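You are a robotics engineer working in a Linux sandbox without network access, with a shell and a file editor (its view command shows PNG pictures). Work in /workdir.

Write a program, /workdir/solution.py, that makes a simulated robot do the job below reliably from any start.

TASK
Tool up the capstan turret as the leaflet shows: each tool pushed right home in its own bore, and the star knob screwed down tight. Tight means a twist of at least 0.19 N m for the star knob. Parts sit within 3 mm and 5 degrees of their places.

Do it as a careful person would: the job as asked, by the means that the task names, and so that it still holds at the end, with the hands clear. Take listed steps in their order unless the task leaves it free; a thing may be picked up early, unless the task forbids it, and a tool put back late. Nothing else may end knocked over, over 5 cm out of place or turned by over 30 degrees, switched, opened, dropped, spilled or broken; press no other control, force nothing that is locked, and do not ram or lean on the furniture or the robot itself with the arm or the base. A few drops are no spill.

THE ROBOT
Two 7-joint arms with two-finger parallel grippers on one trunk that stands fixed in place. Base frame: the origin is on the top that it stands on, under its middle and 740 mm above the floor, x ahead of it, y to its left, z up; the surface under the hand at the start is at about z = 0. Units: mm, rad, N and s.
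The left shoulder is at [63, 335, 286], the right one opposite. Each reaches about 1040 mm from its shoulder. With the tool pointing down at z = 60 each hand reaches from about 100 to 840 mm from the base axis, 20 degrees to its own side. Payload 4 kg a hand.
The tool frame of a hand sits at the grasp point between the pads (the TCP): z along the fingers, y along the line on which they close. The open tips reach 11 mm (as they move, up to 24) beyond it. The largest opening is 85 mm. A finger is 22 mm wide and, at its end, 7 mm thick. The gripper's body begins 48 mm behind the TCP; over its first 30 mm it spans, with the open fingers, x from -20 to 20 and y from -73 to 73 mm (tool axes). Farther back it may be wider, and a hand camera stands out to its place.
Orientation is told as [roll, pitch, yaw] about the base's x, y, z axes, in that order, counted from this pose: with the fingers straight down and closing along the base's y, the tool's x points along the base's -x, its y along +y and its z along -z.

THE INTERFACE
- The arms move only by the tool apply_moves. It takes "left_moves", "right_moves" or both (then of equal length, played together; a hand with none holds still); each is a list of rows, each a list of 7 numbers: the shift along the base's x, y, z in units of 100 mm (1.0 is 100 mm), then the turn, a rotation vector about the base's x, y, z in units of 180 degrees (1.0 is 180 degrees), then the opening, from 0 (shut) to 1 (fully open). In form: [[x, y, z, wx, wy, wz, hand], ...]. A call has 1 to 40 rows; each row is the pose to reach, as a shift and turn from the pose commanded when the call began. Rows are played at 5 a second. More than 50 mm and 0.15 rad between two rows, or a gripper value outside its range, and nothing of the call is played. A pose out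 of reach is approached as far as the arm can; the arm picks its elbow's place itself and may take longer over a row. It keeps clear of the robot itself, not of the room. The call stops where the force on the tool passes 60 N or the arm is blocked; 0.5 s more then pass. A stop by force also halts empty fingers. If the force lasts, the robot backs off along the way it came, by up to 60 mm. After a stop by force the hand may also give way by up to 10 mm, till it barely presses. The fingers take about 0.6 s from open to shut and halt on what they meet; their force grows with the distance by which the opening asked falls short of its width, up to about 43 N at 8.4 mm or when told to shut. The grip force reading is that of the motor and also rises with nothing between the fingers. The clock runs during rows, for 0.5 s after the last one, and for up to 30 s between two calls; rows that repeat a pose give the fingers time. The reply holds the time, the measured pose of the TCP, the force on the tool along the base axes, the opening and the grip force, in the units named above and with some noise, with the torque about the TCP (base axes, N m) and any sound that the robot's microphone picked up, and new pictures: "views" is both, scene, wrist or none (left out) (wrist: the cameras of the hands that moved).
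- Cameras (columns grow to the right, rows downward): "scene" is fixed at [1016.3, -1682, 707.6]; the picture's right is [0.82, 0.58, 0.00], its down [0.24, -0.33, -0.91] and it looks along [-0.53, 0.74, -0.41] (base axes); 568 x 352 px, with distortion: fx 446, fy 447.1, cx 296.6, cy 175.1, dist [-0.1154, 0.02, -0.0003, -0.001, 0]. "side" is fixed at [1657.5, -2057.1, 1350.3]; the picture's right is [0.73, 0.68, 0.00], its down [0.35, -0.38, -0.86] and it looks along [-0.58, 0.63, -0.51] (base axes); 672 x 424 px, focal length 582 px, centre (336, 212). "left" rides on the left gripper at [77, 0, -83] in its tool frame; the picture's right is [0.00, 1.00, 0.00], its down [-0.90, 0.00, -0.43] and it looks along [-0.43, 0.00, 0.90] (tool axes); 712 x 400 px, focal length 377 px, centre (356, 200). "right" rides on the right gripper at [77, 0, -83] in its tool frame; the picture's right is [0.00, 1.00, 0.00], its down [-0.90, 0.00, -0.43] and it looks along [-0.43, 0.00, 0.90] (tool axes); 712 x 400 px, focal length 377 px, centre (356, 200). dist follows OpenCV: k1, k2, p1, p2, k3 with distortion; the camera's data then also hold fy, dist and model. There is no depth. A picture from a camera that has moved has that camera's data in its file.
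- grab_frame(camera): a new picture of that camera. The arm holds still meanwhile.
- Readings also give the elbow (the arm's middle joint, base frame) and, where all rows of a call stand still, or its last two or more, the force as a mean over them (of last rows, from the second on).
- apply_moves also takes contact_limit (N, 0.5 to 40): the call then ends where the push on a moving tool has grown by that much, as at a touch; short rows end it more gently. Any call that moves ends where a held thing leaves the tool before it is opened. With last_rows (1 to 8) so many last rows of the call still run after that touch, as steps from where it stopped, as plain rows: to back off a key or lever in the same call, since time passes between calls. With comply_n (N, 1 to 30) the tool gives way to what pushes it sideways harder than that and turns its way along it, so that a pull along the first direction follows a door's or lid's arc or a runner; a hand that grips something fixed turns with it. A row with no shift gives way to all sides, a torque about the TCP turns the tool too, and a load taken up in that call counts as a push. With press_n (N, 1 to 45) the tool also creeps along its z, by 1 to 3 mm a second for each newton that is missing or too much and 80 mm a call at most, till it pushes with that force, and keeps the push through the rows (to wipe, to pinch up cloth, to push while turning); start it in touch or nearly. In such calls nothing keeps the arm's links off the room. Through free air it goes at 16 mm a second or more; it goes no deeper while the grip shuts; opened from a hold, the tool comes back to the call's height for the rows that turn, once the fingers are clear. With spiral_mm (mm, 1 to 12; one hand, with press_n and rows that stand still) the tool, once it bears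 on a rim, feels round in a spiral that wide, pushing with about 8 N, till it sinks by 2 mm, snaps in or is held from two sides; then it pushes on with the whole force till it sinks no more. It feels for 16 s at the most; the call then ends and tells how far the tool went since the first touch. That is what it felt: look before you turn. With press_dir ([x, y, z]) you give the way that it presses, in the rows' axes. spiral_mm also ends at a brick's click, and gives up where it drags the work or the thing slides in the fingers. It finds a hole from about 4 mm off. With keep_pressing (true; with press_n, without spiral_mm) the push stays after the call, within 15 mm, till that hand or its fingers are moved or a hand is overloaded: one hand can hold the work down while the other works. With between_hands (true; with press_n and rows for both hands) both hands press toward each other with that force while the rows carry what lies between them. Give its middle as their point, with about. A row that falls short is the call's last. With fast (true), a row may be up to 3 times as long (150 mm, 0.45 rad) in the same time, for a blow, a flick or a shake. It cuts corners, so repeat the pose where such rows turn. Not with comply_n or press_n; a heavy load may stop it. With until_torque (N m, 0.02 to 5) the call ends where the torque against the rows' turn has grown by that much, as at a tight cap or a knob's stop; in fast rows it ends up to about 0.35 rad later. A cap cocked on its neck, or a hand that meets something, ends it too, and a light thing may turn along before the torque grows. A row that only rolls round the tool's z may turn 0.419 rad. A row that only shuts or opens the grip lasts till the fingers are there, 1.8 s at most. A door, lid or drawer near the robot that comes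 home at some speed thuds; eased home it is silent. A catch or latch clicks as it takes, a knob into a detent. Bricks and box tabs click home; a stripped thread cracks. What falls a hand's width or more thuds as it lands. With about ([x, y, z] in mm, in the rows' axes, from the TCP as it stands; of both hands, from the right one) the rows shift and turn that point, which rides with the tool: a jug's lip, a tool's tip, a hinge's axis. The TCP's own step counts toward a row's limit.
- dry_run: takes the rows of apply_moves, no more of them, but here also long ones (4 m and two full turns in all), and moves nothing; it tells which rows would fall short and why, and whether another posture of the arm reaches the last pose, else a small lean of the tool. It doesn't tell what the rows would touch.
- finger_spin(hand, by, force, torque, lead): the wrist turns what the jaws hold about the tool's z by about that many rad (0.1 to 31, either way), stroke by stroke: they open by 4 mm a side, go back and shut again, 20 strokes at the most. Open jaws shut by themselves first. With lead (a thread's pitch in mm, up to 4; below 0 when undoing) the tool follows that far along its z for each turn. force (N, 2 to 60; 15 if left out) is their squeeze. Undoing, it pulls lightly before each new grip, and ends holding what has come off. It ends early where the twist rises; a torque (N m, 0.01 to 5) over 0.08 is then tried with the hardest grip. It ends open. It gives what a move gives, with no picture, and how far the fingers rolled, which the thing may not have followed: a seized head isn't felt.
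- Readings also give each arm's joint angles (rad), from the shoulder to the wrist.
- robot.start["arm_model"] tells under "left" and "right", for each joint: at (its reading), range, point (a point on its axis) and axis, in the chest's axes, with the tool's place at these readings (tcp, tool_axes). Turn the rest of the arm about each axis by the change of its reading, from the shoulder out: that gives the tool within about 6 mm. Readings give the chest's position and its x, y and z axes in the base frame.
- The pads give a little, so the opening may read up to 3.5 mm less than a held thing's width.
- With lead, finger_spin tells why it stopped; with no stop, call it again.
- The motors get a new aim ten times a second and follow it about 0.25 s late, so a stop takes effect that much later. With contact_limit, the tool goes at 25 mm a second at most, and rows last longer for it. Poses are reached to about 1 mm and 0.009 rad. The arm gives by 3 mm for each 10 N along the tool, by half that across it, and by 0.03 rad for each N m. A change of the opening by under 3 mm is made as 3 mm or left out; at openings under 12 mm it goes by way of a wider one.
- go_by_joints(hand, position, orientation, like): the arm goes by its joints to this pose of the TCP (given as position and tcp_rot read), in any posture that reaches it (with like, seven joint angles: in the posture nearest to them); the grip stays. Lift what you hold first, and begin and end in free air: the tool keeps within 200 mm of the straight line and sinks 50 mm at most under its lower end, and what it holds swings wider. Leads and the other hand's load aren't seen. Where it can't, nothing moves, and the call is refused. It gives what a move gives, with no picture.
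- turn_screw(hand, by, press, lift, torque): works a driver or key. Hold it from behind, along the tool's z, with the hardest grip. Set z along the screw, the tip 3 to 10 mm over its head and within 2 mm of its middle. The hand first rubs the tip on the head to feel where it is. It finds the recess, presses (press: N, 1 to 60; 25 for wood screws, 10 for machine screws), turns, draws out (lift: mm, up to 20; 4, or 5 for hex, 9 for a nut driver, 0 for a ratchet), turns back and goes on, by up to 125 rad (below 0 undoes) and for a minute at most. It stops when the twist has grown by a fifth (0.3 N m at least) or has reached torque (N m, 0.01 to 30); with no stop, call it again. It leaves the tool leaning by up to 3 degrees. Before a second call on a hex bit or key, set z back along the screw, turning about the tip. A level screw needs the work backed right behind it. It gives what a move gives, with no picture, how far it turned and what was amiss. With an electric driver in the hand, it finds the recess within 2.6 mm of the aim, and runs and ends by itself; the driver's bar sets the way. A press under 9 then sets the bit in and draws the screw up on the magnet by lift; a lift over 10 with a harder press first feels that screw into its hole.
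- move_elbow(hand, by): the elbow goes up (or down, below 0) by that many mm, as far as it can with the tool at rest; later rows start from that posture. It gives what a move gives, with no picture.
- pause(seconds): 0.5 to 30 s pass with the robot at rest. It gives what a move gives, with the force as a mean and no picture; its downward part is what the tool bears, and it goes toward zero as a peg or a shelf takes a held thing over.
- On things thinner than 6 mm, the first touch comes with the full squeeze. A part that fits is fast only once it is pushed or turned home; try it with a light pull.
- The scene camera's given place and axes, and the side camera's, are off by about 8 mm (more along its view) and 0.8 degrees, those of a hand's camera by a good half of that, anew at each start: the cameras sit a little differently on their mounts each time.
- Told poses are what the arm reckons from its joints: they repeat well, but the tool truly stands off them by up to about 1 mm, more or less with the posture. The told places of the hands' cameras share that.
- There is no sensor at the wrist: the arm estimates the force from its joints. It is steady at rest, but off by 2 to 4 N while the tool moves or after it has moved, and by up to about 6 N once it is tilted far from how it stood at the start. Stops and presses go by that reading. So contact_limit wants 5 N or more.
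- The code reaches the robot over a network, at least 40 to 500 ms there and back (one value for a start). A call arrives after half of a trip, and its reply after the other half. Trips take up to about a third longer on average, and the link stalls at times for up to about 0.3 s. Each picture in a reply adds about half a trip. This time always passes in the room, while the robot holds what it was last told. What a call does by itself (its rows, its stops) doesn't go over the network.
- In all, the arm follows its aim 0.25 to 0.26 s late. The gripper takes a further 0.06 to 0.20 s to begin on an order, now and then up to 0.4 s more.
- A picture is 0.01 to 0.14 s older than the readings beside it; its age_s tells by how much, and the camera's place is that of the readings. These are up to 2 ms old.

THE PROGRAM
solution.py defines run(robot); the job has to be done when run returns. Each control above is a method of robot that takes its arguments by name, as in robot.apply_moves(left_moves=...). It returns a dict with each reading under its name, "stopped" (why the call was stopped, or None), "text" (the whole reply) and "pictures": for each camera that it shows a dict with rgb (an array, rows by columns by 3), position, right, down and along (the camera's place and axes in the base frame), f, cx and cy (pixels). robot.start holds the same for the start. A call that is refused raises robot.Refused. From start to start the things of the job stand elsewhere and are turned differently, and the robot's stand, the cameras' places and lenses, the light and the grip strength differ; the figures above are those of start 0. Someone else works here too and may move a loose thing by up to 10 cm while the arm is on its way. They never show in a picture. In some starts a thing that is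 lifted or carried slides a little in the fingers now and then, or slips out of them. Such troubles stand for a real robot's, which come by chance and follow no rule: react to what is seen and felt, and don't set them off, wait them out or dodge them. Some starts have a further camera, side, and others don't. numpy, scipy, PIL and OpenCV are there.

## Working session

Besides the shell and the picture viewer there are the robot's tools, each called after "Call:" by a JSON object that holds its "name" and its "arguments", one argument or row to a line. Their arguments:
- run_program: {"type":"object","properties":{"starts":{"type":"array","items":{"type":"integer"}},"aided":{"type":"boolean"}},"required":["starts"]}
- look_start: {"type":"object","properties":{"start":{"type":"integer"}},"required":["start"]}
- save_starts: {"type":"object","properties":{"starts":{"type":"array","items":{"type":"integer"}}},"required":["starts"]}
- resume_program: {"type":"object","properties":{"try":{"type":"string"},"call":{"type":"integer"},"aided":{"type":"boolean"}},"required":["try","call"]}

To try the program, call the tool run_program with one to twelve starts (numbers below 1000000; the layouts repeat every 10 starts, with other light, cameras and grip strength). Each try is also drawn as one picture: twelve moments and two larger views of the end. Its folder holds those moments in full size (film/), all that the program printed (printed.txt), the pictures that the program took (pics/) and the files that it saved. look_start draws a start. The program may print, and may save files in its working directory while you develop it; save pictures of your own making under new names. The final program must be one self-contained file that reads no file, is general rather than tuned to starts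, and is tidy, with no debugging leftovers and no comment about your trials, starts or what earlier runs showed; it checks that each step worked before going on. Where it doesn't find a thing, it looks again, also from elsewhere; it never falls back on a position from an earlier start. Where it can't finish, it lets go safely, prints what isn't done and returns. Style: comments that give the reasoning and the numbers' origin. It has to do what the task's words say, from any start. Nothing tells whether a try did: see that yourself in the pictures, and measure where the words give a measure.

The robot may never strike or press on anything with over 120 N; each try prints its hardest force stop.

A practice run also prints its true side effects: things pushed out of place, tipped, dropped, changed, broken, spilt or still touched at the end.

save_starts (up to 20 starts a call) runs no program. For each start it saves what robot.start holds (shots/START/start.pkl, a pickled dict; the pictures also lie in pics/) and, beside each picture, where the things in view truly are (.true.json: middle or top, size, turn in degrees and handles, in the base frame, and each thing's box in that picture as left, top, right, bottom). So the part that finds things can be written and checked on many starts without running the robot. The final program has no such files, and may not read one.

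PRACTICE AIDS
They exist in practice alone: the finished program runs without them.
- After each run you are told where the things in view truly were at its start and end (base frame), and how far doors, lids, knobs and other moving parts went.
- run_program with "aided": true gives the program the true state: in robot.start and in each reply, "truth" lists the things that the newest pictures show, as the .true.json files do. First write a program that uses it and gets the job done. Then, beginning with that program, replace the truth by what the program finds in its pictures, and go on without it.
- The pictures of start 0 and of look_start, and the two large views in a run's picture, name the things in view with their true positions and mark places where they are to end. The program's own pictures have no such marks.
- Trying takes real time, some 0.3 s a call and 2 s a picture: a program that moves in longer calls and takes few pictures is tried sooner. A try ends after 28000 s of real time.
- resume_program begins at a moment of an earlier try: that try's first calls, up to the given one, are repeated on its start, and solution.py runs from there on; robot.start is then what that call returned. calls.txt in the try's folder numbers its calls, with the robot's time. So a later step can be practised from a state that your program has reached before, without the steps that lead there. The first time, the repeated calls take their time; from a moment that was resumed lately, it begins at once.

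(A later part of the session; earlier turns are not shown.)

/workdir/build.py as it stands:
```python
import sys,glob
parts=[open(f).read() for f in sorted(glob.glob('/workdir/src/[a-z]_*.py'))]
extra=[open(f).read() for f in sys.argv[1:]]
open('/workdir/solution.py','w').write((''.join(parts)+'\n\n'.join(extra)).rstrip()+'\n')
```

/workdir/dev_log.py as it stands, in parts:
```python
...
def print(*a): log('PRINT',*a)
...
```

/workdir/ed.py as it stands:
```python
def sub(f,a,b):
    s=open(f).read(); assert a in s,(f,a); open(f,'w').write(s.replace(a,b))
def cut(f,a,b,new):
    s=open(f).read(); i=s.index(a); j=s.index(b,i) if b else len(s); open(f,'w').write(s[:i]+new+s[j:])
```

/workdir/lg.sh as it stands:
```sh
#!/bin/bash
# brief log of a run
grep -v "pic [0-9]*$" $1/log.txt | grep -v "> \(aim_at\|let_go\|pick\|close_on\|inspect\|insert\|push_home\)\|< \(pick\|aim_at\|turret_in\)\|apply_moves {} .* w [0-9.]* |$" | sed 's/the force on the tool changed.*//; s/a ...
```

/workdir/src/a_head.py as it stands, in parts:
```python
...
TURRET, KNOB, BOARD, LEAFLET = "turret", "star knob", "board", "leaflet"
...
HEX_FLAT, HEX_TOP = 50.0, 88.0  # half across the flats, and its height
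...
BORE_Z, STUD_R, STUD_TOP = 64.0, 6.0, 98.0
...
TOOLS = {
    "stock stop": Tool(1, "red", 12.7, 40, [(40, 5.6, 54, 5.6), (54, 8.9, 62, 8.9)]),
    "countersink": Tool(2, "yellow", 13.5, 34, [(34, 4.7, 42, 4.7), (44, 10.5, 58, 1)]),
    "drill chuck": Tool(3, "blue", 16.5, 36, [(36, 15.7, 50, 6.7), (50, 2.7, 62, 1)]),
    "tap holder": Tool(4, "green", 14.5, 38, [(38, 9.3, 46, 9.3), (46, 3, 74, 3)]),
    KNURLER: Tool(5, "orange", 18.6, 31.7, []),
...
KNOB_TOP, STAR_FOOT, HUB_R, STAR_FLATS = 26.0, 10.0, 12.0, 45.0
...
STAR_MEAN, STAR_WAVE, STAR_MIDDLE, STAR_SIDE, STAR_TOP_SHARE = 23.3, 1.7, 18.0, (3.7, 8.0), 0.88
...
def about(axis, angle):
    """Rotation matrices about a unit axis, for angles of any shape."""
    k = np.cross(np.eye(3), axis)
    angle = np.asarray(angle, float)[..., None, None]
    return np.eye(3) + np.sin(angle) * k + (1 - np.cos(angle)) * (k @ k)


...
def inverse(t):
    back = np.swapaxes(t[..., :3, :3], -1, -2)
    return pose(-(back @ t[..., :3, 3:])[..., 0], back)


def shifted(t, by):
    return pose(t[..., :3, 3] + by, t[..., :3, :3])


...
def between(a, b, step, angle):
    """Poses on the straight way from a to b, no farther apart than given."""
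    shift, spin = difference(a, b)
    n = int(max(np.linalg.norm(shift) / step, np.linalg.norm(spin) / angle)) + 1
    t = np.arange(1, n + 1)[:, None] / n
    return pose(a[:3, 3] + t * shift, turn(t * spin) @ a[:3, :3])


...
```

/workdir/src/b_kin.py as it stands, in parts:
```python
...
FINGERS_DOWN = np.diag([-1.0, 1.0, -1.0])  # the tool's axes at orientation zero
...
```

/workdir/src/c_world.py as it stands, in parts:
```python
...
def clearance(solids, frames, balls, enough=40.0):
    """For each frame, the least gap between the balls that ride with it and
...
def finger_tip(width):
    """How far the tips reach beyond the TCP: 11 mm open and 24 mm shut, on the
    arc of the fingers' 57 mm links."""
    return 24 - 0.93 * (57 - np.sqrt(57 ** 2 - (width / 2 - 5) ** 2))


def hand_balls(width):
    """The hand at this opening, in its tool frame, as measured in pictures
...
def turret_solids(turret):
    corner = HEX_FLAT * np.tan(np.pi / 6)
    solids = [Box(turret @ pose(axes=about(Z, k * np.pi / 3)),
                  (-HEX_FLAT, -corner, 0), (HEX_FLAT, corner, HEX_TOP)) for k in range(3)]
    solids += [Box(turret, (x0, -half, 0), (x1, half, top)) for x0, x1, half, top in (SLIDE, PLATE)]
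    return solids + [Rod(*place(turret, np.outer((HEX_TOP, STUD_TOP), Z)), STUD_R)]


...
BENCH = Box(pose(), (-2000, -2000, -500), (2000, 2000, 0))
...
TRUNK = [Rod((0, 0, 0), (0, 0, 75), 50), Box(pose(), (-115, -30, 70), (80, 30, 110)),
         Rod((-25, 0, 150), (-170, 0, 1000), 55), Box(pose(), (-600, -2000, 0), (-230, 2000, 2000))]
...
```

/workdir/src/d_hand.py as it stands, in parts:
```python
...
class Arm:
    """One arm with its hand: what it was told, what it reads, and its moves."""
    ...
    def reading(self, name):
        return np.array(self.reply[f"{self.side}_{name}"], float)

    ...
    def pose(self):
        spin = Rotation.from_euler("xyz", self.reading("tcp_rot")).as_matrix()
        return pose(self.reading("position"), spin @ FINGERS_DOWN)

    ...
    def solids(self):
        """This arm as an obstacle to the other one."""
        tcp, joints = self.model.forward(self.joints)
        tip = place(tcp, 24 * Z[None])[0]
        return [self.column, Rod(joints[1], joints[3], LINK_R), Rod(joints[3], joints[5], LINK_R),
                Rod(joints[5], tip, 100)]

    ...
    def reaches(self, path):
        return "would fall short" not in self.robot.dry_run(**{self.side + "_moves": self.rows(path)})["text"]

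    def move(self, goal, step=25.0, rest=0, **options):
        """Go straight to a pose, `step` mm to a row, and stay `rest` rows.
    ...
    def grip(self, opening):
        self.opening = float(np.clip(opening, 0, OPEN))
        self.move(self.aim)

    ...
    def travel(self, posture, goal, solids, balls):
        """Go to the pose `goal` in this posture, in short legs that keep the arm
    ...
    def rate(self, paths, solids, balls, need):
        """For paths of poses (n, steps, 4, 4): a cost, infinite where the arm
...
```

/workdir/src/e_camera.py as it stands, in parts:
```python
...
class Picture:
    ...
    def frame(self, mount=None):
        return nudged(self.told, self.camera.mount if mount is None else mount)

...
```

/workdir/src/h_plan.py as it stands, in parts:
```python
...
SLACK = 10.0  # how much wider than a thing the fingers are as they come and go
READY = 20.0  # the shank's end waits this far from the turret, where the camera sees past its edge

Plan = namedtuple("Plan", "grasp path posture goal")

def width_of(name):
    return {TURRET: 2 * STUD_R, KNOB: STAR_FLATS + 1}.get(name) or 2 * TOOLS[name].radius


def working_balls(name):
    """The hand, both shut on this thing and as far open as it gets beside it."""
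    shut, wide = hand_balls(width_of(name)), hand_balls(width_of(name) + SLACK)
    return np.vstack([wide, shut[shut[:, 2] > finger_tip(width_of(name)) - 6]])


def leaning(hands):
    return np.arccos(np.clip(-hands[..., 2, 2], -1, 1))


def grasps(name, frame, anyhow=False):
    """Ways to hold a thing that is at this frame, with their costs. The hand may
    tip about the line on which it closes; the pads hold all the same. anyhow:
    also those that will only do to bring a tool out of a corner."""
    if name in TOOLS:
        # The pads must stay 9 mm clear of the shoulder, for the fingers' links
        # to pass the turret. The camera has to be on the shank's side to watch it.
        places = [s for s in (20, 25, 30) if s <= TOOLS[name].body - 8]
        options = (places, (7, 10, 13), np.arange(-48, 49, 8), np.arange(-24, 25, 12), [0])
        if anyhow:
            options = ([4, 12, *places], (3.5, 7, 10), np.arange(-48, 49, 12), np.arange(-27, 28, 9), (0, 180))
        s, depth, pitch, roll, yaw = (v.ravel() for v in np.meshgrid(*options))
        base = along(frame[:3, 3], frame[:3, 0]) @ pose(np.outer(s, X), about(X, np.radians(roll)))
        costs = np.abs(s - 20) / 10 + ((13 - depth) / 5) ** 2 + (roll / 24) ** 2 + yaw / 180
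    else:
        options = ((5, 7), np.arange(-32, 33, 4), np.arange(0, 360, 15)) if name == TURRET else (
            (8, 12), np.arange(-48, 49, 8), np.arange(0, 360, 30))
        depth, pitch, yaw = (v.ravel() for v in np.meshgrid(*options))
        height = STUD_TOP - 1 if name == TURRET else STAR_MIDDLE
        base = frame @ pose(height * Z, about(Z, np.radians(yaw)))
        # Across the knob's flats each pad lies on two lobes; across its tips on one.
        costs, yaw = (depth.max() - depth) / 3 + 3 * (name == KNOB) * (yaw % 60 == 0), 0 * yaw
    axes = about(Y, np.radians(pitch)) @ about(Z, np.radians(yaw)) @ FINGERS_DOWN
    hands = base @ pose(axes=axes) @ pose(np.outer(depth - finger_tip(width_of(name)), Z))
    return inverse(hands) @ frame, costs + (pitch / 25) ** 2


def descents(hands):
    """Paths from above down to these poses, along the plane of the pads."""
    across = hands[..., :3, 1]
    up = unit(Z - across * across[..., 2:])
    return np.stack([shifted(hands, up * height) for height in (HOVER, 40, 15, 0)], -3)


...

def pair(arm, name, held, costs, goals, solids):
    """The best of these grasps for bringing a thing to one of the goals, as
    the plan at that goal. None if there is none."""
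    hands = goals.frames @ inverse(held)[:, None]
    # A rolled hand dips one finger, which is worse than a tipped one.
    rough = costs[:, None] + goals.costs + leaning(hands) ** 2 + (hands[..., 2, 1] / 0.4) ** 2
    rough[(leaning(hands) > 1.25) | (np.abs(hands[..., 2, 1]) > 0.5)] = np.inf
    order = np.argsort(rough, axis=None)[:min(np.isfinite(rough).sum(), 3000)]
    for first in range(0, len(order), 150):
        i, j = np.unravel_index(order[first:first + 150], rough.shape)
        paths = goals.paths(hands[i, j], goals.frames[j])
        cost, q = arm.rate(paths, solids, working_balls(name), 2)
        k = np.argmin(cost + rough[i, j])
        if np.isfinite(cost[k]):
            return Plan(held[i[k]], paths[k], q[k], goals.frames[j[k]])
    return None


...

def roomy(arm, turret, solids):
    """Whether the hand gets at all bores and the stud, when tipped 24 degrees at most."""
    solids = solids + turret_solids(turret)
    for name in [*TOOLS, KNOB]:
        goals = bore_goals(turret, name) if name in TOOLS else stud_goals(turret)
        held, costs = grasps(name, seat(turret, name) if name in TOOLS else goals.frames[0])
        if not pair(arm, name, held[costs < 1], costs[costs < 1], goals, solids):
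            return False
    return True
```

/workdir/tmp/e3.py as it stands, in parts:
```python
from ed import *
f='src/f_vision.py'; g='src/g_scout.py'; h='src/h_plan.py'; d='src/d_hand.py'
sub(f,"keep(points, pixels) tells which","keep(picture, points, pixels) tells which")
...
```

```bash
cd /workdir; ./lg.sh runs/011_start19 170 | grep -A9 "take_hold turret" | head -14; echo; ./lg.sh runs/011_start13 150 | sed -n 63,84p; grep -n "" runs/011_start13/calls.txt | awk '$0~/ 24[2-9]\./' | cut -c1-160; sed -n 1,3p runs/011_start13/calls.txt | cut -c1-200
```

```text
 138.8   > take_hold turret [ 211.6 -338.4   -0. ] rpy[ 0.  -0.  92.8] [ 281.5 -342.2   -0. ] rpy[ 0.  -0.  92.8]
 175.0    < begin Plan(grasp [ 26.7  -0.  110.2] rpy[-16.   0. -90.] goal [ 281.5 -342.2   -0. ] rpy[ 0.  -0.  92.8])
 181.9      {'cl': 10.0} p [ 215.4 -337.3  114.1] F [0.3 0.3 0. ] T [ 0.04  0.22 -0.01] w 22.0 |
 185.2    {'cl': 40} p [ 247.3 -339.4  113.9] F [-0.4  0.7  0.4] T [-0.07  0.04 -0.11] w 0.0 | stopped in row 9 (right hand): the held thing left the tool; the commanded 
 189.0   > refit_turret
 223.0 PRINT the turret can't be made out; trying again
 223.0 > recover
 224.3 > make_room
 224.3  > draw_out [ 293.2 -342.1    0. ] rpy[ 0.  -0.  92.8]
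 224.3   > take_hold turret [ 243.3 -339.5    0. ] rpy[ 0.  -0.  92.8] [ 293.2 -342.1    0. ] rpy[ 0.  -0.  92.8]
 236.2    < begin Plan(grasp [ 26.7  -0.  110.2] rpy[-16.   0. -90.] goal [ 293.2 -342.1    0. ] rpy[ 0.  -0.  92.8])
 236.2 PRINT the turret is not where it was; trying again
 236.2 > recover
 237.3 > make_room

 362.4 > recover
 362.4  > lay_down Goals
 362.4   < begin None
 362.4 PRINT the stock stop can't be brought to its place as it is held; trying again
 362.4 > recover
 362.4  > lay_down Goals
 362.4   < begin None
 362.4 PRINT the stock stop can't be brought to its place as it is held; trying again
 362.4 > fit_tool drill chuck
 362.4  > locate drill chuck
 366.1   pic 32 TRUTH ('capstan ', [201.0, -330.0, 49.0], 92.0) ('stock st', [205.0, -695.0, 97.0], -90.0)
 373.3   pic 33 TRUTH ('capstan ', [201.0, -330.0, 49.0], 92.0) ('stock st', [207.0, -748.0, 98.0], 150.0)
 373.3  < locate [ 265.9 -682.7   28.5] rpy[ -0.   -0.  -52.3]
 387.6   < begin Plan(grasp [20.   0.  12.9] rpy[-0.  0.  0.] goal [ 186.9 -385.9   64. ] rpy[ -24.    -0.  -148.4])
 387.6    pic 34 TRUTH ('capstan ', [201.0, -330.0, 49.0], 92.0) ('stock st', [276.0, -697.0, 113.0], -52.0)
 387.6 PRINT the drill chuck is not where it was; trying again
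 387.6 > recover
 389.0  > lay_down Goals
 389.0   < begin None
 389.0 PRINT the stock stop can't be brought to its place as it is held; trying again
 389.0 > recover
 389.0  > lay_down Goals
91:91 244.9 s apply_moves
92:92 246.3 s apply_moves
93:93 248.8 s apply_moves
94:94 249.8 s apply_moves
1 8.2 s go_by_joints
2 16.2 s go_by_joints
3 18.4 s go_by_joints
```

```bash
cd /workdir; cat > dev_x.py <<'E'
np.set_printoptions(suppress=True,precision=2,linewidth=200)
def run(robot):
    print([k for k in robot.start if not k.startswith(('left','right'))])
    arm=Arm(robot,'right'); arm.opening=0
    for i in range(12):
        st=arm.move(shifted(arm.aim,np.array([2.,-.35,0])),1,rest=2)
        r=robot.grab_frame(camera='right') if i%4==3 else None
        print(i,arm.reading('position'),arm.reading('mean force') if not st else '',arm.reading('wrist_torque'),arm.width,arm.reading('gripper_force'),st,[(t['centre'],t['yaw']) for t in r['truth'] if t['name']=='capstan turret'] if r else '')
        if st: break
E
python build.py dev_x.py
```

```text
(no output)
```

Call:
{"name": "resume_program", "arguments": {
  "try": "011_start13",
  "call": 92,
  "aided": true
}}

```text
start 13: the program ran to its end; ended at 264 s after 13 calls; force stops 0; side effects: turret base is still touched; picture: runs/012_start13/film.png
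truly, at the start (base frame, mm): capstan turret middle [200.0, -330.0, 49.0], turned 91.0 degrees; stock stop middle [286.0, -570.0, 25.0], turned -17.0 degrees; countersink middle [314.0, 126.0, 16.0], turned 62.0 degrees; drill chuck middle [277.0, -696.0, 29.0], turned -52.0 degrees; tap holder middle [45.0, 141.0, 15.0], turned -122.0 degrees; knurling head middle [323.0, -297.0, 19.0], turned -128.0 degrees; die holder middle [386.0, -23.0, 33.0], turned -157.0 degrees; star knob middle [297.0, 4.0, 25.0], turned 26.0 degrees; turret parts board middle [217.0, -637.0, 8.0], turned 87.0 degrees; turret parts board middle [237.0, -8.0, 8.0], turned 93.0 degrees
truly, at the end (base frame, mm): capstan turret middle [201.0, -330.0, 49.0], turned 92.0 degrees; stock stop middle [286.0, -570.0, 25.0], turned -17.0 degrees; countersink middle [314.0, 126.0, 16.0], turned 62.0 degrees; drill chuck middle [277.0, -696.0, 29.0], turned -52.0 degrees; tap holder middle [45.0, 141.0, 15.0], turned -122.0 degrees; knurling head middle [38.0, -815.0, 19.0], turned 30.0 degrees; die holder middle [386.0, -23.0, 33.0], turned -157.0 degrees; star knob middle [297.0, 4.0, 25.0], turned 26.0 degrees; turret parts board middle [217.0, -637.0, 8.0], turned 87.0 degrees; brown postal box inner wall middle [352.0, 520.0, 2.0], turned to 0.0 degrees (shut 90.0, open 0.0); brown postal box wall top middle [330.0, 520.0, 2.0], turned to 0.0 degrees (shut 90.0, open 0.0); brown postal box left front ear middle [308.0, 420.0, 2.0], turned to 0.0 degrees (shut 90.0, open 0.0); turret leaflet middle [-139.0, -304.0, 133.0], turned 100.0 degrees; brown postal box front wall middle [307.0, 520.0, 2.0], turned to -0.0 degrees (shut 90.0, open 0.0); turret parts board middle [237.0, -8.0,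 8.0], turned 93.0 degrees; brown postal box left side middle [217.0, 419.0, 2.0], turned to 0.0 degrees (shut 90.0, open 0.0)
truly, parts that move: brown postal box left front ear turns from 90 (shut) to 0 (open) degrees: 0 at the start, 0 to 0 on the way, 0 at the end; brown postal box inner wall turns from 90 (shut) to 0 (open) degrees: 0 at the start, 0 to 0 on the way, 0 at the end; brown postal box wall top turns from 90 (shut) to 0 (open) degrees: 0 at the start, 0 to 0 on the way, 0 at the end; brown postal box front wall turns from 90 (shut) to 0 (open) degrees: -0 at the start, -0 to -0 on the way, -0 at the end; brown postal box left side turns from 90 (shut) to 0 (open) degrees: 0 at the start, 0 to 0 on the way, 0 at the end; brown postal box right side turns from 90 (shut) to 0 (open) degrees: 0 at the start, 0 to 0 on the way, 0 at the end
['stopped', 'text', 'time_s', 'chest position', 'chest axes', 'truth', 'pictures', 'arm_model']
0 [ 206.7 -356.1  114.6] [-4.04  1.49 10.85] [ 0.31 -0.04 -0.07] 11.1 23.2 None 
1 [ 206.8 -356.2  114.6] [-6.14  0.98 11.  ] [ 0.32 -0.01 -0.1 ] 11.1 23.6 None 
2 [ 207.  -356.2  114.6] [-9.01  3.36 11.65] [0.35 0.18 0.03] 11.1 23.7 None 
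3 [ 207.3 -356.4  114.7] [-12.29   5.48  11.75] [0.38 0.15 0.03] 11.1 24.5 None [([200.0, -330.0, 49.0], 91.0)]
4 [ 207.4 -356.4  114.6] [-14.71   5.61  11.66] [ 0.38  0.15 -0.03] 11.1 23.8 None 
5 [ 210.3 -356.9  114.5] [-13.78   4.68  10.67] [ 0.31  0.22 -0.01] 11.1 23.5 None 
6 [ 210.4 -356.9  114.5] [-16.59   7.19  11.4 ] [ 0.38  0.2  -0.02] 11.1 23.6 None 
7 [ 210.5 -357.   114.4] [-19.9    9.02  11.99] [ 0.34  0.21 -0.04] 11.1 23.4 None [([200.0, -330.0, 49.0], 91.0)]
8 [ 210.5 -357.   114.4] [-22.13   8.71  12.38] [ 0.35  0.2  -0.03] 11.1 23.7 None 
9 [ 218.4 -359.   114.5] [-14.59   3.64  10.4 ] [ 0.33  0.13 -0.05] 10.8 23.0 None 
10 [ 228.2 -360.7  114.2]  [0.25 0.02 0.07] 0.0 19.1 stopped in row 4 (right hand): the held thing left the tool; the commanded pose is now the measured one
```

```bash
cd /workdir; cat > tmp/e5.py <<'E'
from ed import *
h='src/h_plan.py'
sub(h,"""    return {TURRET: 2 * STUD_R, KNOB: STAR_FLATS + 1}.get(name) or 2 * TOOLS[name].radius""","""    return STAR_FLATS + 1 if name == KNOB else 2 * TOOLS[name].radius""")
cut(h,"        options = ((5, 7), np","        # Across the knob's","""        options = ((8, 12), np.arange(-48, 49, 8), np.arange(0, 360, 30))
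        depth, pitch, yaw = (v.ravel() for v in np.meshgrid(*options))
        base = frame @ pose(STAR_MIDDLE * Z, about(Z, np.radians(yaw)))
""")
sub(h,"3 * (name == KNOB) * (yaw % 60 == 0)","3 * (yaw % 60 == 0)")
sub(h,"def pair(arm, name, held, costs, goals, solids):","def pair(arm, name, held, costs, goals, solids):")
sub(h,"arm.rate(paths, solids, working_balls(name), 2)\n        k =","arm.rate(paths, solids, working_balls(name), -1 if goals.paths is set_downs else 2)\n        k =")
sub(h,"def roomy(",'''def plan_haul(arm, turret, shift, solids):
    """How to move the turret with the open fingers as a fork behind a corner of its
    hexagon. The pads alone would slide off it; so far apart, they also keep it from turning."""
    corners = [turret @ pose(axes=about(Z, (k + 0.5) * np.pi / 3)) for k in range(6)]
    corner = max(corners, key=lambda frame: frame[:3, 0] @ shift)
    touch = np.array([(FORK / 2 * np.sin(np.pi / 6) - HEX_FLAT) / np.cos(np.pi / 6), 0, HEX_TOP])
    pitch, yaw = (v.ravel() for v in np.meshgrid(np.radians(np.arange(8, 49, 4)), (0, np.pi)))
    # The pads' edges, 11 mm off their middle, meet the hexagon's rim 16 mm above their tips.
    hands = corner @ pose(touch, about(Y, pitch)) @ pose([-11, 0, finger_tip(FORK) - 16], about(Z, yaw) @ FINGERS_DOWN)
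    first, last = shifted(hands, -6 * corner[:3, 0]), shifted(hands, shift)
    paths = np.concatenate([descents(first), descents(last)[:, ::-1]], 1)
    cost, q = arm.rate(paths, solids, hand_balls(FORK), 3)
    k = np.argmin(cost + 2 * pitch)
    return Plan(inverse(hands[k]) @ turret, paths[k], q[k], shifted(turret, shift)) if np.isfinite(cost[k]) else None


def roomy(''')
sub(h,"Plan = namedtuple","FORK = 76.0  # the fingers' opening for hauling the turret\n\nPlan = namedtuple")
sub(h,"past its edge\n\nFORK","past its edge\nFORK")
E
PYTHONPATH=. python tmp/e5.py; cat > dev_x.py <<'E'
np.set_printoptions(suppress=True,precision=2,linewidth=200)
def run(robot):
    arm=Arm(robot,'right'); left=Arm(robot,'left'); arm.grip(FORK)
    turret=pose([200.9,-354.7,0],about(Z,np.radians(91.6))); solids=[BENCH,*TRUNK,*left.solids()]
    p=plan_haul(arm,turret,np.array([88.,-15,0]),solids)
    print(np.degrees(leaning(p.path[0])),p.path[3,:3,3],clearance(turret_solids(turret),p.path[:4],hand_balls(FORK)))
    print(arm.travel(p.posture,p.path[0],solids+turret_solids(turret),hand_balls(85)),arm.reaches(p.path))
    print(arm.move(p.path[3],5,contact_limit=10),arm.reading('contact_force'))
    for t in between(p.path[3],p.path[4],12,1):
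        st=arm.move(t,3,contact_limit=40)
        r=robot.grab_frame(camera='right')
        print(arm.reading('position'),arm.reading('contact_force'),arm.reading('wrist_torque'),arm.width,st,[(t['centre'],t['yaw']) for t in r['truth'] if t['name']=='capstan turret'] if r else '')
        if st: break
    arm.aim=arm.pose; arm.move(shifted(arm.aim,-4*X)); arm.move(shifted(arm.aim,85*Z)); robot.grab_frame(camera='right')
E
python build.py dev_x.py; sed -n 82,88p runs/011_start13/calls.txt
```

```text
82 233.3 s go_by_joints
83 235.7 s go_by_joints
84 236.5 s apply_moves
85 237.4 s apply_moves
86 238.2 s apply_moves
87 238.3 s dry_run
88 238.4 s grab_frame
```

Call:
{"name": "resume_program", "arguments": {
  "try": "011_start13",
  "call": 88,
  "aided": true
}}

```text
start 13: the program ran to its end; ended at 263 s after 24 calls; force stops 0; side effects: none; picture: runs/013_start13/film.png
truly, at the start (base frame, mm): capstan turret middle [200.0, -330.0, 49.0], turned 91.0 degrees; stock stop middle [286.0, -570.0, 25.0], turned -17.0 degrees; countersink middle [314.0, 126.0, 16.0], turned 62.0 degrees; drill chuck middle [277.0, -696.0, 29.0], turned -52.0 degrees; tap holder middle [45.0, 141.0, 15.0], turned -122.0 degrees; knurling head middle [323.0, -297.0, 19.0], turned -128.0 degrees; die holder middle [386.0, -23.0, 33.0], turned -157.0 degrees; star knob middle [297.0, 4.0, 25.0], turned 26.0 degrees; turret parts board middle [217.0, -637.0, 8.0], turned 87.0 degrees; turret parts board middle [237.0, -8.0, 8.0], turned 93.0 degrees
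truly, at the end (base frame, mm): capstan turret middle [274.0, -342.0, 49.0], turned 91.0 degrees; stock stop middle [286.0, -570.0, 25.0], turned -17.0 degrees; countersink middle [314.0, 126.0, 16.0], turned 62.0 degrees; drill chuck middle [277.0, -696.0, 29.0], turned -52.0 degrees; tap holder middle [45.0, 141.0, 15.0], turned -122.0 degrees; knurling head middle [38.0, -815.0, 19.0], turned 30.0 degrees; die holder middle [386.0, -23.0, 33.0], turned -157.0 degrees; star knob middle [297.0, 4.0, 25.0], turned 26.0 degrees; turret parts board middle [217.0, -637.0, 8.0], turned 87.0 degrees; brown postal box inner wall middle [352.0, 520.0, 2.0], turned to 0.0 degrees (shut 90.0, open 0.0); brown postal box wall top middle [330.0, 520.0, 2.0], turned to 0.0 degrees (shut 90.0, open 0.0); brown postal box left front ear middle [308.0, 420.0, 2.0], turned to 0.0 degrees (shut 90.0, open 0.0); brown postal box front wall middle [307.0, 520.0, 2.0], turned to -0.0 degrees (shut 90.0, open 0.0); turret leaflet middle [-139.0, -304.0, 133.0], turned 100.0 degrees; turret parts board middle [237.0, -8.0, 8.0], turned 93.0 degrees; brown postal box left side middle [217.0, 419.0, 2.0], turned to 0.0 degrees (shut 90.0, open 0.0)
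truly, parts that move: brown postal box left front ear turns from 90 (shut) to 0 (open) degrees: 0 at the start, 0 to 0 on the way, 0 at the end; brown postal box inner wall turns from 90 (shut) to 0 (open) degrees: 0 at the start, 0 to 0 on the way, 0 at the end; brown postal box wall top turns from 90 (shut) to 0 (open) degrees: 0 at the start, 0 to 0 on the way, 0 at the end; brown postal box front wall turns from 90 (shut) to 0 (open) degrees: -0 at the start, -0 to -0 on the way, -0 at the end; brown postal box left side turns from 90 (shut) to 0 (open) degrees: 0 at the start, 0 to 0 on the way, 0 at the end; brown postal box right side turns from 90 (shut) to 0 (open) degrees: 0 at the start, 0 to 0 on the way, 0 at the end
44.0 [ 149.97 -356.12   94.36] [40.   32.61 14.1   4.89]
True True
None [-0.7 -0.1  2.7]
[ 156.7 -357.5   95.4] [-9.9  4.   5. ] [ 0.05 -0.35  0.48] 76.5 None [([200.0, -330.0, 49.0], 91.0)]
[ 166.4 -359.4   97.5] [-14.1   2.    9.9] [ 0.17 -0.07  0.63] 75.9 None [([207.0, -331.0, 49.0], 93.0)]
[ 175.9 -360.5   97.4] [-15.4   5.3  11.9] [ 0.35 -0.23  0.77] 76.8 None [([217.0, -332.0, 49.0], 92.0)]
[ 186.2 -362.4   97.7] [-17.3   5.6  11.1] [0.15 0.03 0.84] 76.8 None [([227.0, -334.0, 49.0], 91.0)]
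[ 195.4 -363.8   97.9] [-22.6   4.7  11.1] [0.28 0.   0.7 ] 76.8 None [([236.0, -336.0, 49.0], 91.0)]
[ 207.8 -365.3   98.1] [-22.3   8.1  13. ] [ 0.28 -0.17  0.71] 76.8 None [([248.0, -337.0, 49.0], 91.0)]
[ 216.3 -366.9   98.2] [-26.1   7.9  15.5] [ 0.22 -0.08  0.92] 76.8 None [([256.0, -339.0, 49.0], 91.0)]
[ 234.1 -370.2   98.7] [-17.3   4.3  15.4] [ 0.17 -0.13  0.83] 76.8 None [([274.0, -342.0, 49.0], 91.0)]
```

```bash
cd /workdir; for s in 15 19 13; do echo == $s; grep -n "left the tool" runs/011_start$s/log.txt | grep -v PRINT | cut -c1-120; done; echo; grep -B7 -A12 "left the tool" runs/011_start15/log.txt | grep -v "apply_moves {} p" | cut -c1-170 | head -22; echo; grep -B6 -A1 "PRINT the turret is not" runs/011_start15/log.txt | cut -c1-170;  echo; grep -B8 -m1 "PRINT the knurl" runs/011_start10/log.txt | cut -c1-170; grep "< locate" runs/011_start10/log.txt | cut -c1-100 | tail -8; grep -n "die hold" runs/011_start13/log.txt | cut -c1-150 | head
```

```text
== 15
43: 183.4    go_by_joints {} p [ 381.3 -666.5  117. ] F [ 1.1 -0.9  2.5] T [ 0.13  0.14 -0.09] w 0.0 | stopped (right ha
== 19
35: 185.2   apply_moves {'contact_limit': 40} p [ 247.3 -339.4  113.9] F [-0.4  0.7  0.4] T [-0.07  0.04 -0.11] w 0.0 | 
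328: 741.7   apply_moves {} p [ 300.8 -619.   127. ] F [-1.5 -0.3 -1.3] T [ 0.1  -0.22 -0.05] w 0.0 | heard: thud stoppe
434: 953.8    go_by_joints {} p [ 342.9 -321.4  152.5] F [-0.9  0.  -1.1] T [ 0.05 -0.06 -0.08] w 0.0 | heard: thud stop
770:1617.7   apply_moves {'contact_limit': 7.0} p [  30.3 -799.9   50.2] F [0.9 0.2 0.3] T [ 0.    0.22 -0.12] w 0.0 | s
950:1963.1     go_by_joints {} p [ 328.4 -794.8  113.1] F [-0.3  1.  -0.8] T [0.01 0.01 0.04] w 0.0 | heard: thud stoppe
== 13
57: 248.8   apply_moves {'contact_limit': 40} p [ 235.5 -361.1  114.3] F [-1.1 -0.6  2.6] T [ 0.17 -0.1   0.05] w 0.0 | 

 178.4    apply_moves {'contact_limit': 10.0} p [ 386.9 -669.2   28.2] F [ 2.7 -0.3  2.8] T [0.03 0.38 0.  ] w 47.2 |
 179.7   pic 18 TRUTH ('capstan ', [243.0, -639.0, 49.0], 94.0) ('knurling', [395.0, -665.0, 19.0], -151.0)
 179.7   < held_part Fit(0.57 [19.3 -0.1  9.6] rpy[-179.4   -0.4  179.9]) cpu 0.1
 181.7  < pick True cpu 0.7
 181.7  > insert knurling head
 183.4    go_by_joints {} p [ 381.3 -666.5  117. ] F [ 1.1 -0.9  2.5] T [ 0.13  0.14 -0.09] w 0.0 | stopped (right hand): the held thing left the tool; the commanded pose
 183.4 PRINT the arm stopped on its way (stopped (right hand): the held thing left the tool; the commanded pose is now the measured one); trying again
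 183.4 > recover
 187.6 > fit_tool die holder
 187.6  > locate die holder
 191.8   pic 19
 203.4   pic 20
 203.4  < locate [ 121.3 -563.6   20.5] rpy[  0.  -0. -39.] cpu 1.5
 203.4  > pick die holder Goals
 210.3   < begin Plan(grasp [19.8  0.  11.8] rpy[ 0. -8.  0.] goal [ 287.3 -636.    64. ] rpy[ 0.  -0.  33.8]) cpu 0.3
 210.3   > close_on die holder [ 121.3 -563.6   20.5] rpy[  0.  -0. -39.] [19.8  0.  11.8] rpy[-180.    8.  180.]
 210.3    pic 21

 571.2  > insert tap holder
 579.6   < begin Plan(grasp [23.7 -0.   5.7] rpy[ 0.2 23.9 -0.1] goal [ 200.9 -641.8   64. ] rpy[ -0.   -0.  153.8]) cpu 0.0
 579.6   > aim_at [ 200.9 -641.8   64. ] rpy[ -0.   -0.  153.8]
 579.6    pic 59 TRUTH ('capstan ', [243.0, -639.0, 49.0], 94.0) ('tap hold', [137.0, -610.0, 149.0], 154.0)
 579.6    < held_part Fit(0.65 [24.  -0.1  4.9] rpy[-179.6  -24.8  179.6]) cpu 0.1
 579.6    < turret_in Fit(0.17 [ 245.2 -663.6    0. ] rpy[-0.  -0.  93.7]) cpu 0.1
 579.6 PRINT the turret is not where it was; trying again
 579.6 > recover

 622.1   pic 61
 622.1   < turret_in Fit(0.81 [ 218.7 -664.2   -0.2] rpy[ 0.   0.  81.3]) cpu 0.1
 622.1   < mounted_part [0.537, '[50.4 -0.4 63.9] rpy[40.8  0.4 -0.3]'] cpu 0.1
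 622.1  < inspect [0.375, 0.712] cpu 0.5
 622.1  > take_hold knurling head [ 226.  -614.    63.9] rpy[40.8  0.4 80.9] [ 226.  -614.    63.9] rpy[ 6.4  0.4 80.9]
 636.8   < begin Plan(grasp [20.  -0.   9.5] rpy[28.8  0.   0. ] goal [ 226.  -614.    63.9] rpy[ 6.4  0.4 80.9]) cpu 0.3
 636.8   > close_on knurling head [ 226.  -614.    63.9] rpy[40.8  0.4 80.9] [20.  -0.   9.5] rpy[-151.2    0.  -180. ]
 636.8    pic 62
 636.8 PRINT the knurling head is not where it was; trying again
 167.3  < locate [ 338.1 -627.6   13.5] rpy[  0.    0.  -59.7] cpu 1.4
 243.3  < locate [ 411.9 -768.5   12.7] rpy[  0.    0.  -75.8] cpu 1.5
 326.1  < locate [  57.4 -860.2   16.5] rpy[ -0.   -0.  -88.9] cpu 1.4
 408.1  < locate [ 389.3 -447.2   32.5] rpy[-0.   0.  93.2] cpu 1.1
 483.3  < locate [ 184.9 -262.4   26.5] rpy[ -0.    0.  -14.3] cpu 1.1
 556.8  < locate [  101.8 -1077.8    18.8] rpy[ 66.3   1.8 -82.2] cpu 1.7
 823.1  < locate [ 392.5 -334.8   12. ] rpy[ 0.  -0.   0.6] cpu 0.8
22: 144.8    die holder [386.  -23.6  23.6] rpy[  -0.     2.  -156.6]
150: 389.0 > fit_tool die holder
151: 389.0  > locate die holder
156: 406.3  > pick die holder Goals
158: 414.1   > close_on die holder [389.1 -22.   32.5] rpy[  -0.     0.  -157.2] [19.8 -0.  11.8] rpy[180.   8. 180.]
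165: 423.2 PRINT the fingers did not close on the die holder as they should; trying again
341: 775.4 > fit_tool die holder
342: 775.4  > locate die holder
345: 789.7   > search die holder [380.84 -25.51  32.5 ] []
364: 958.5 PRINT the die holder is not to be found; trying again
```

```bash
cd /workdir; for s in 10 15; do grep "held_part\|spiral\|> insert\|< inspect\|> lay_down" runs/011_start$s/log.txt | sed 's/apply_moves.*| the right tool went/ SPIRAL/; s/cpu.*//; s/< held_part Fit//' | cut -c8-75 | tr -s ' ' | tr '\n' ';' | sed 's/; *> insert/\n/g'; echo; done
```

```text
 (0.61 [20.7 0.3 12.7] rpy[ 180. -0.6 -179.9]) 
 countersink; (0.53 [20.5 0.1 13.1] rpy[ 180. -0.5 -179.7]) ; (0.57 [20.4 0.4 12.4] rpy[ 180. -0.4 -179.7]) ; < inspect [0.514, 0.0] ; (0.59 [19.4 0.3 12.6] rpy[-179.8 -0.9 -179.9]) 
 stock stop; (0.54 [19.7 0.5 12.8] rpy[-179.8 -0.3 179.9]) ; (0.54 [19.2 0.6 13. ] rpy[-179.8 -0.5 179.6]) ; < inspect [0.328, 0.0] ; (0.55 [21.1 0.4 12. ] rpy[-167.9 0.3 -179.7]) 
 drill chuck; (0.53 [20.3 0.2 12.6] rpy[-167.9 -0.2 180. ]) ; (0.52 [19.9 0.4 13.3] rpy[-167.9 0.6 -179.8]) ; < inspect [0.449, -0.0] ; (0.68 [20.6 0.3 9. ] rpy[-179.8 -0.3 -179.9]) 
 die holder; (0.65 [20.5 -0.2 8.8] rpy[-179.8 -0.4 -180. ]) ; (0.66 [20.3 0.2 9. ] rpy[-179.8 -0.6 -180. ]) ; < inspect [0.644, -0.0] ; (0.61 [29.3 0.5 23. ] rpy[-179.9 15. 179.9]) 
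 tap holder; (0.59 [29.1 0.2 24. ] rpy[-179.9 15.2 -179.9]) ; (0.60 [28.8 0.4 23.4] rpy[-179.8 15.2 -179.8]) ; < inspect [-0.079, -0.0] ; (0.63 [19.5 0. 9.6] rpy[-124.4 -17.2 179.9]) 
 knurling head; (0.63 [19.6 0.3 9.1] rpy[-124.7 -17.2 180. ]) ; (0.63 [20. -0. 9.3] rpy[-125.5 -17. 179.9]) ; < inspect [0.375, 0.712] ; < inspect [0.046, 0.724] ; < inspect [0.359, 0.719] ; < inspect [0.342, 0.73] ; < inspect [0.581, 0.851] ; < inspect [0.313, 0.706] ; < inspect [0.499, 0.045] ; (0.63 [ 1.2 0.5 25.9] rpy[179.2 0.3 29.5]) ; (0.83 [ 1.9 0.4 25. ] rpy[-179.5 1.2 30.3]) ; (0.87 [ 1.9 0.2 25.1] rpy[-179.3 1.1 30.3]) ;< inspect [-0.032, -0.0] ;
 (0.57 [19.3 -0.1 9.6] rpy[-179.4 -0.4 179.9]) 
 knurling head; (0.66 [19.4 0.3 12.6] rpy[ 179.9 7.5 -179.9]) 
 die holder; (0.68 [19.2 -0. 12.5] rpy[ 179.9 7.7 -179.8]) ; (0.71 [18.5 0. 15.7] rpy[ 179.8 9. -179.9]) ; < inspect [0.4, -0.0] ; (0.55 [20.5 0.5 12.1] rpy[-179.7 0.7 -179.6]) 
 drill chuck; (0.51 [20.3 0. 16.1] rpy[-179.7 0.5 179.9]) ; (0.57 [19.9 0.2 16.3] rpy[-179.7 0.9 -180. ]) ; < inspect [0.978, -0.0] ; (0.61 [20.1 -0.2 14.4] rpy[ 179.9 -0.9 -179.9]) 
 stock stop; (0.58 [19.7 0.3 18.2] rpy[ 179.9 -0.4 -180. ]) ; (0.66 [19.5 -0.2 18.2] rpy[179.9 -0.6 179.9]) ; < inspect [0.214, 0.0] ; (0.76 [11.9 0. 16.2] rpy[-179.9 0.1 -179.9]) ; > lay_down Goals; (0.64 [19.7 0.2 12.3] rpy[-179.8 -0.4 -180. ]) 
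 countersink; (0.59 [20.3 0.8 12.5] rpy[-179.8 -0.4 -179.7]) ; (0.60 [19.8 0.1 12.4] rpy[-179.8 -0.4 -179.6]) ; < inspect [0.591, -0.0] ; (0.66 [24.3 -0. 4.8] rpy[-179.6 -25. 179.6]) 
 tap holder; (0.65 [24. -0.1 4.9] rpy[-179.6 -24.8 179.6]) ; > lay_down Goals; (0.60 [19.8 0.4 12.3] rpy[ -45.7 7.9 -179.9]) 
 knurling head; (0.56 [19.6 0.1 16.6] rpy[-44.9 9.7 179.9]) ; (0.58 [19.9 0.2 15.6] rpy[ -45.5 9.7 -179.9]) ; < inspect [0.534, -0.369] ; < inspect [0.473, -0.014] ; (0.58 [20.3 -0.4 13.2] rpy[ 179.6 -0.7 -180. ]) 
 tap holder; (0.55 [20.3 -0.2 13.1] rpy[ 179.6 -0.7 -179.9]) ; (0.54 [20.3 -0.1 13.4] rpy[ 179.6 -0.1 -180. ]) ; < inspect [0.701, 0.0] ; (0.69 [ 4. -0.1 25.6] rpy[175.5 7.6 -30.1]) ; > lay_down Goals; (0.78 [ 2.7 0. 25.5] rpy[-178.6 1.4 29.9]) ; (0.83 [ 2.1 -0.1 26.6] rpy[-178.9 1. 30.3]) ; (0.78 [ 2.2 -0.1 27. ] rpy[-179. 1. 30.3]) ;< inspect [-0.462, 0.0] ;
```

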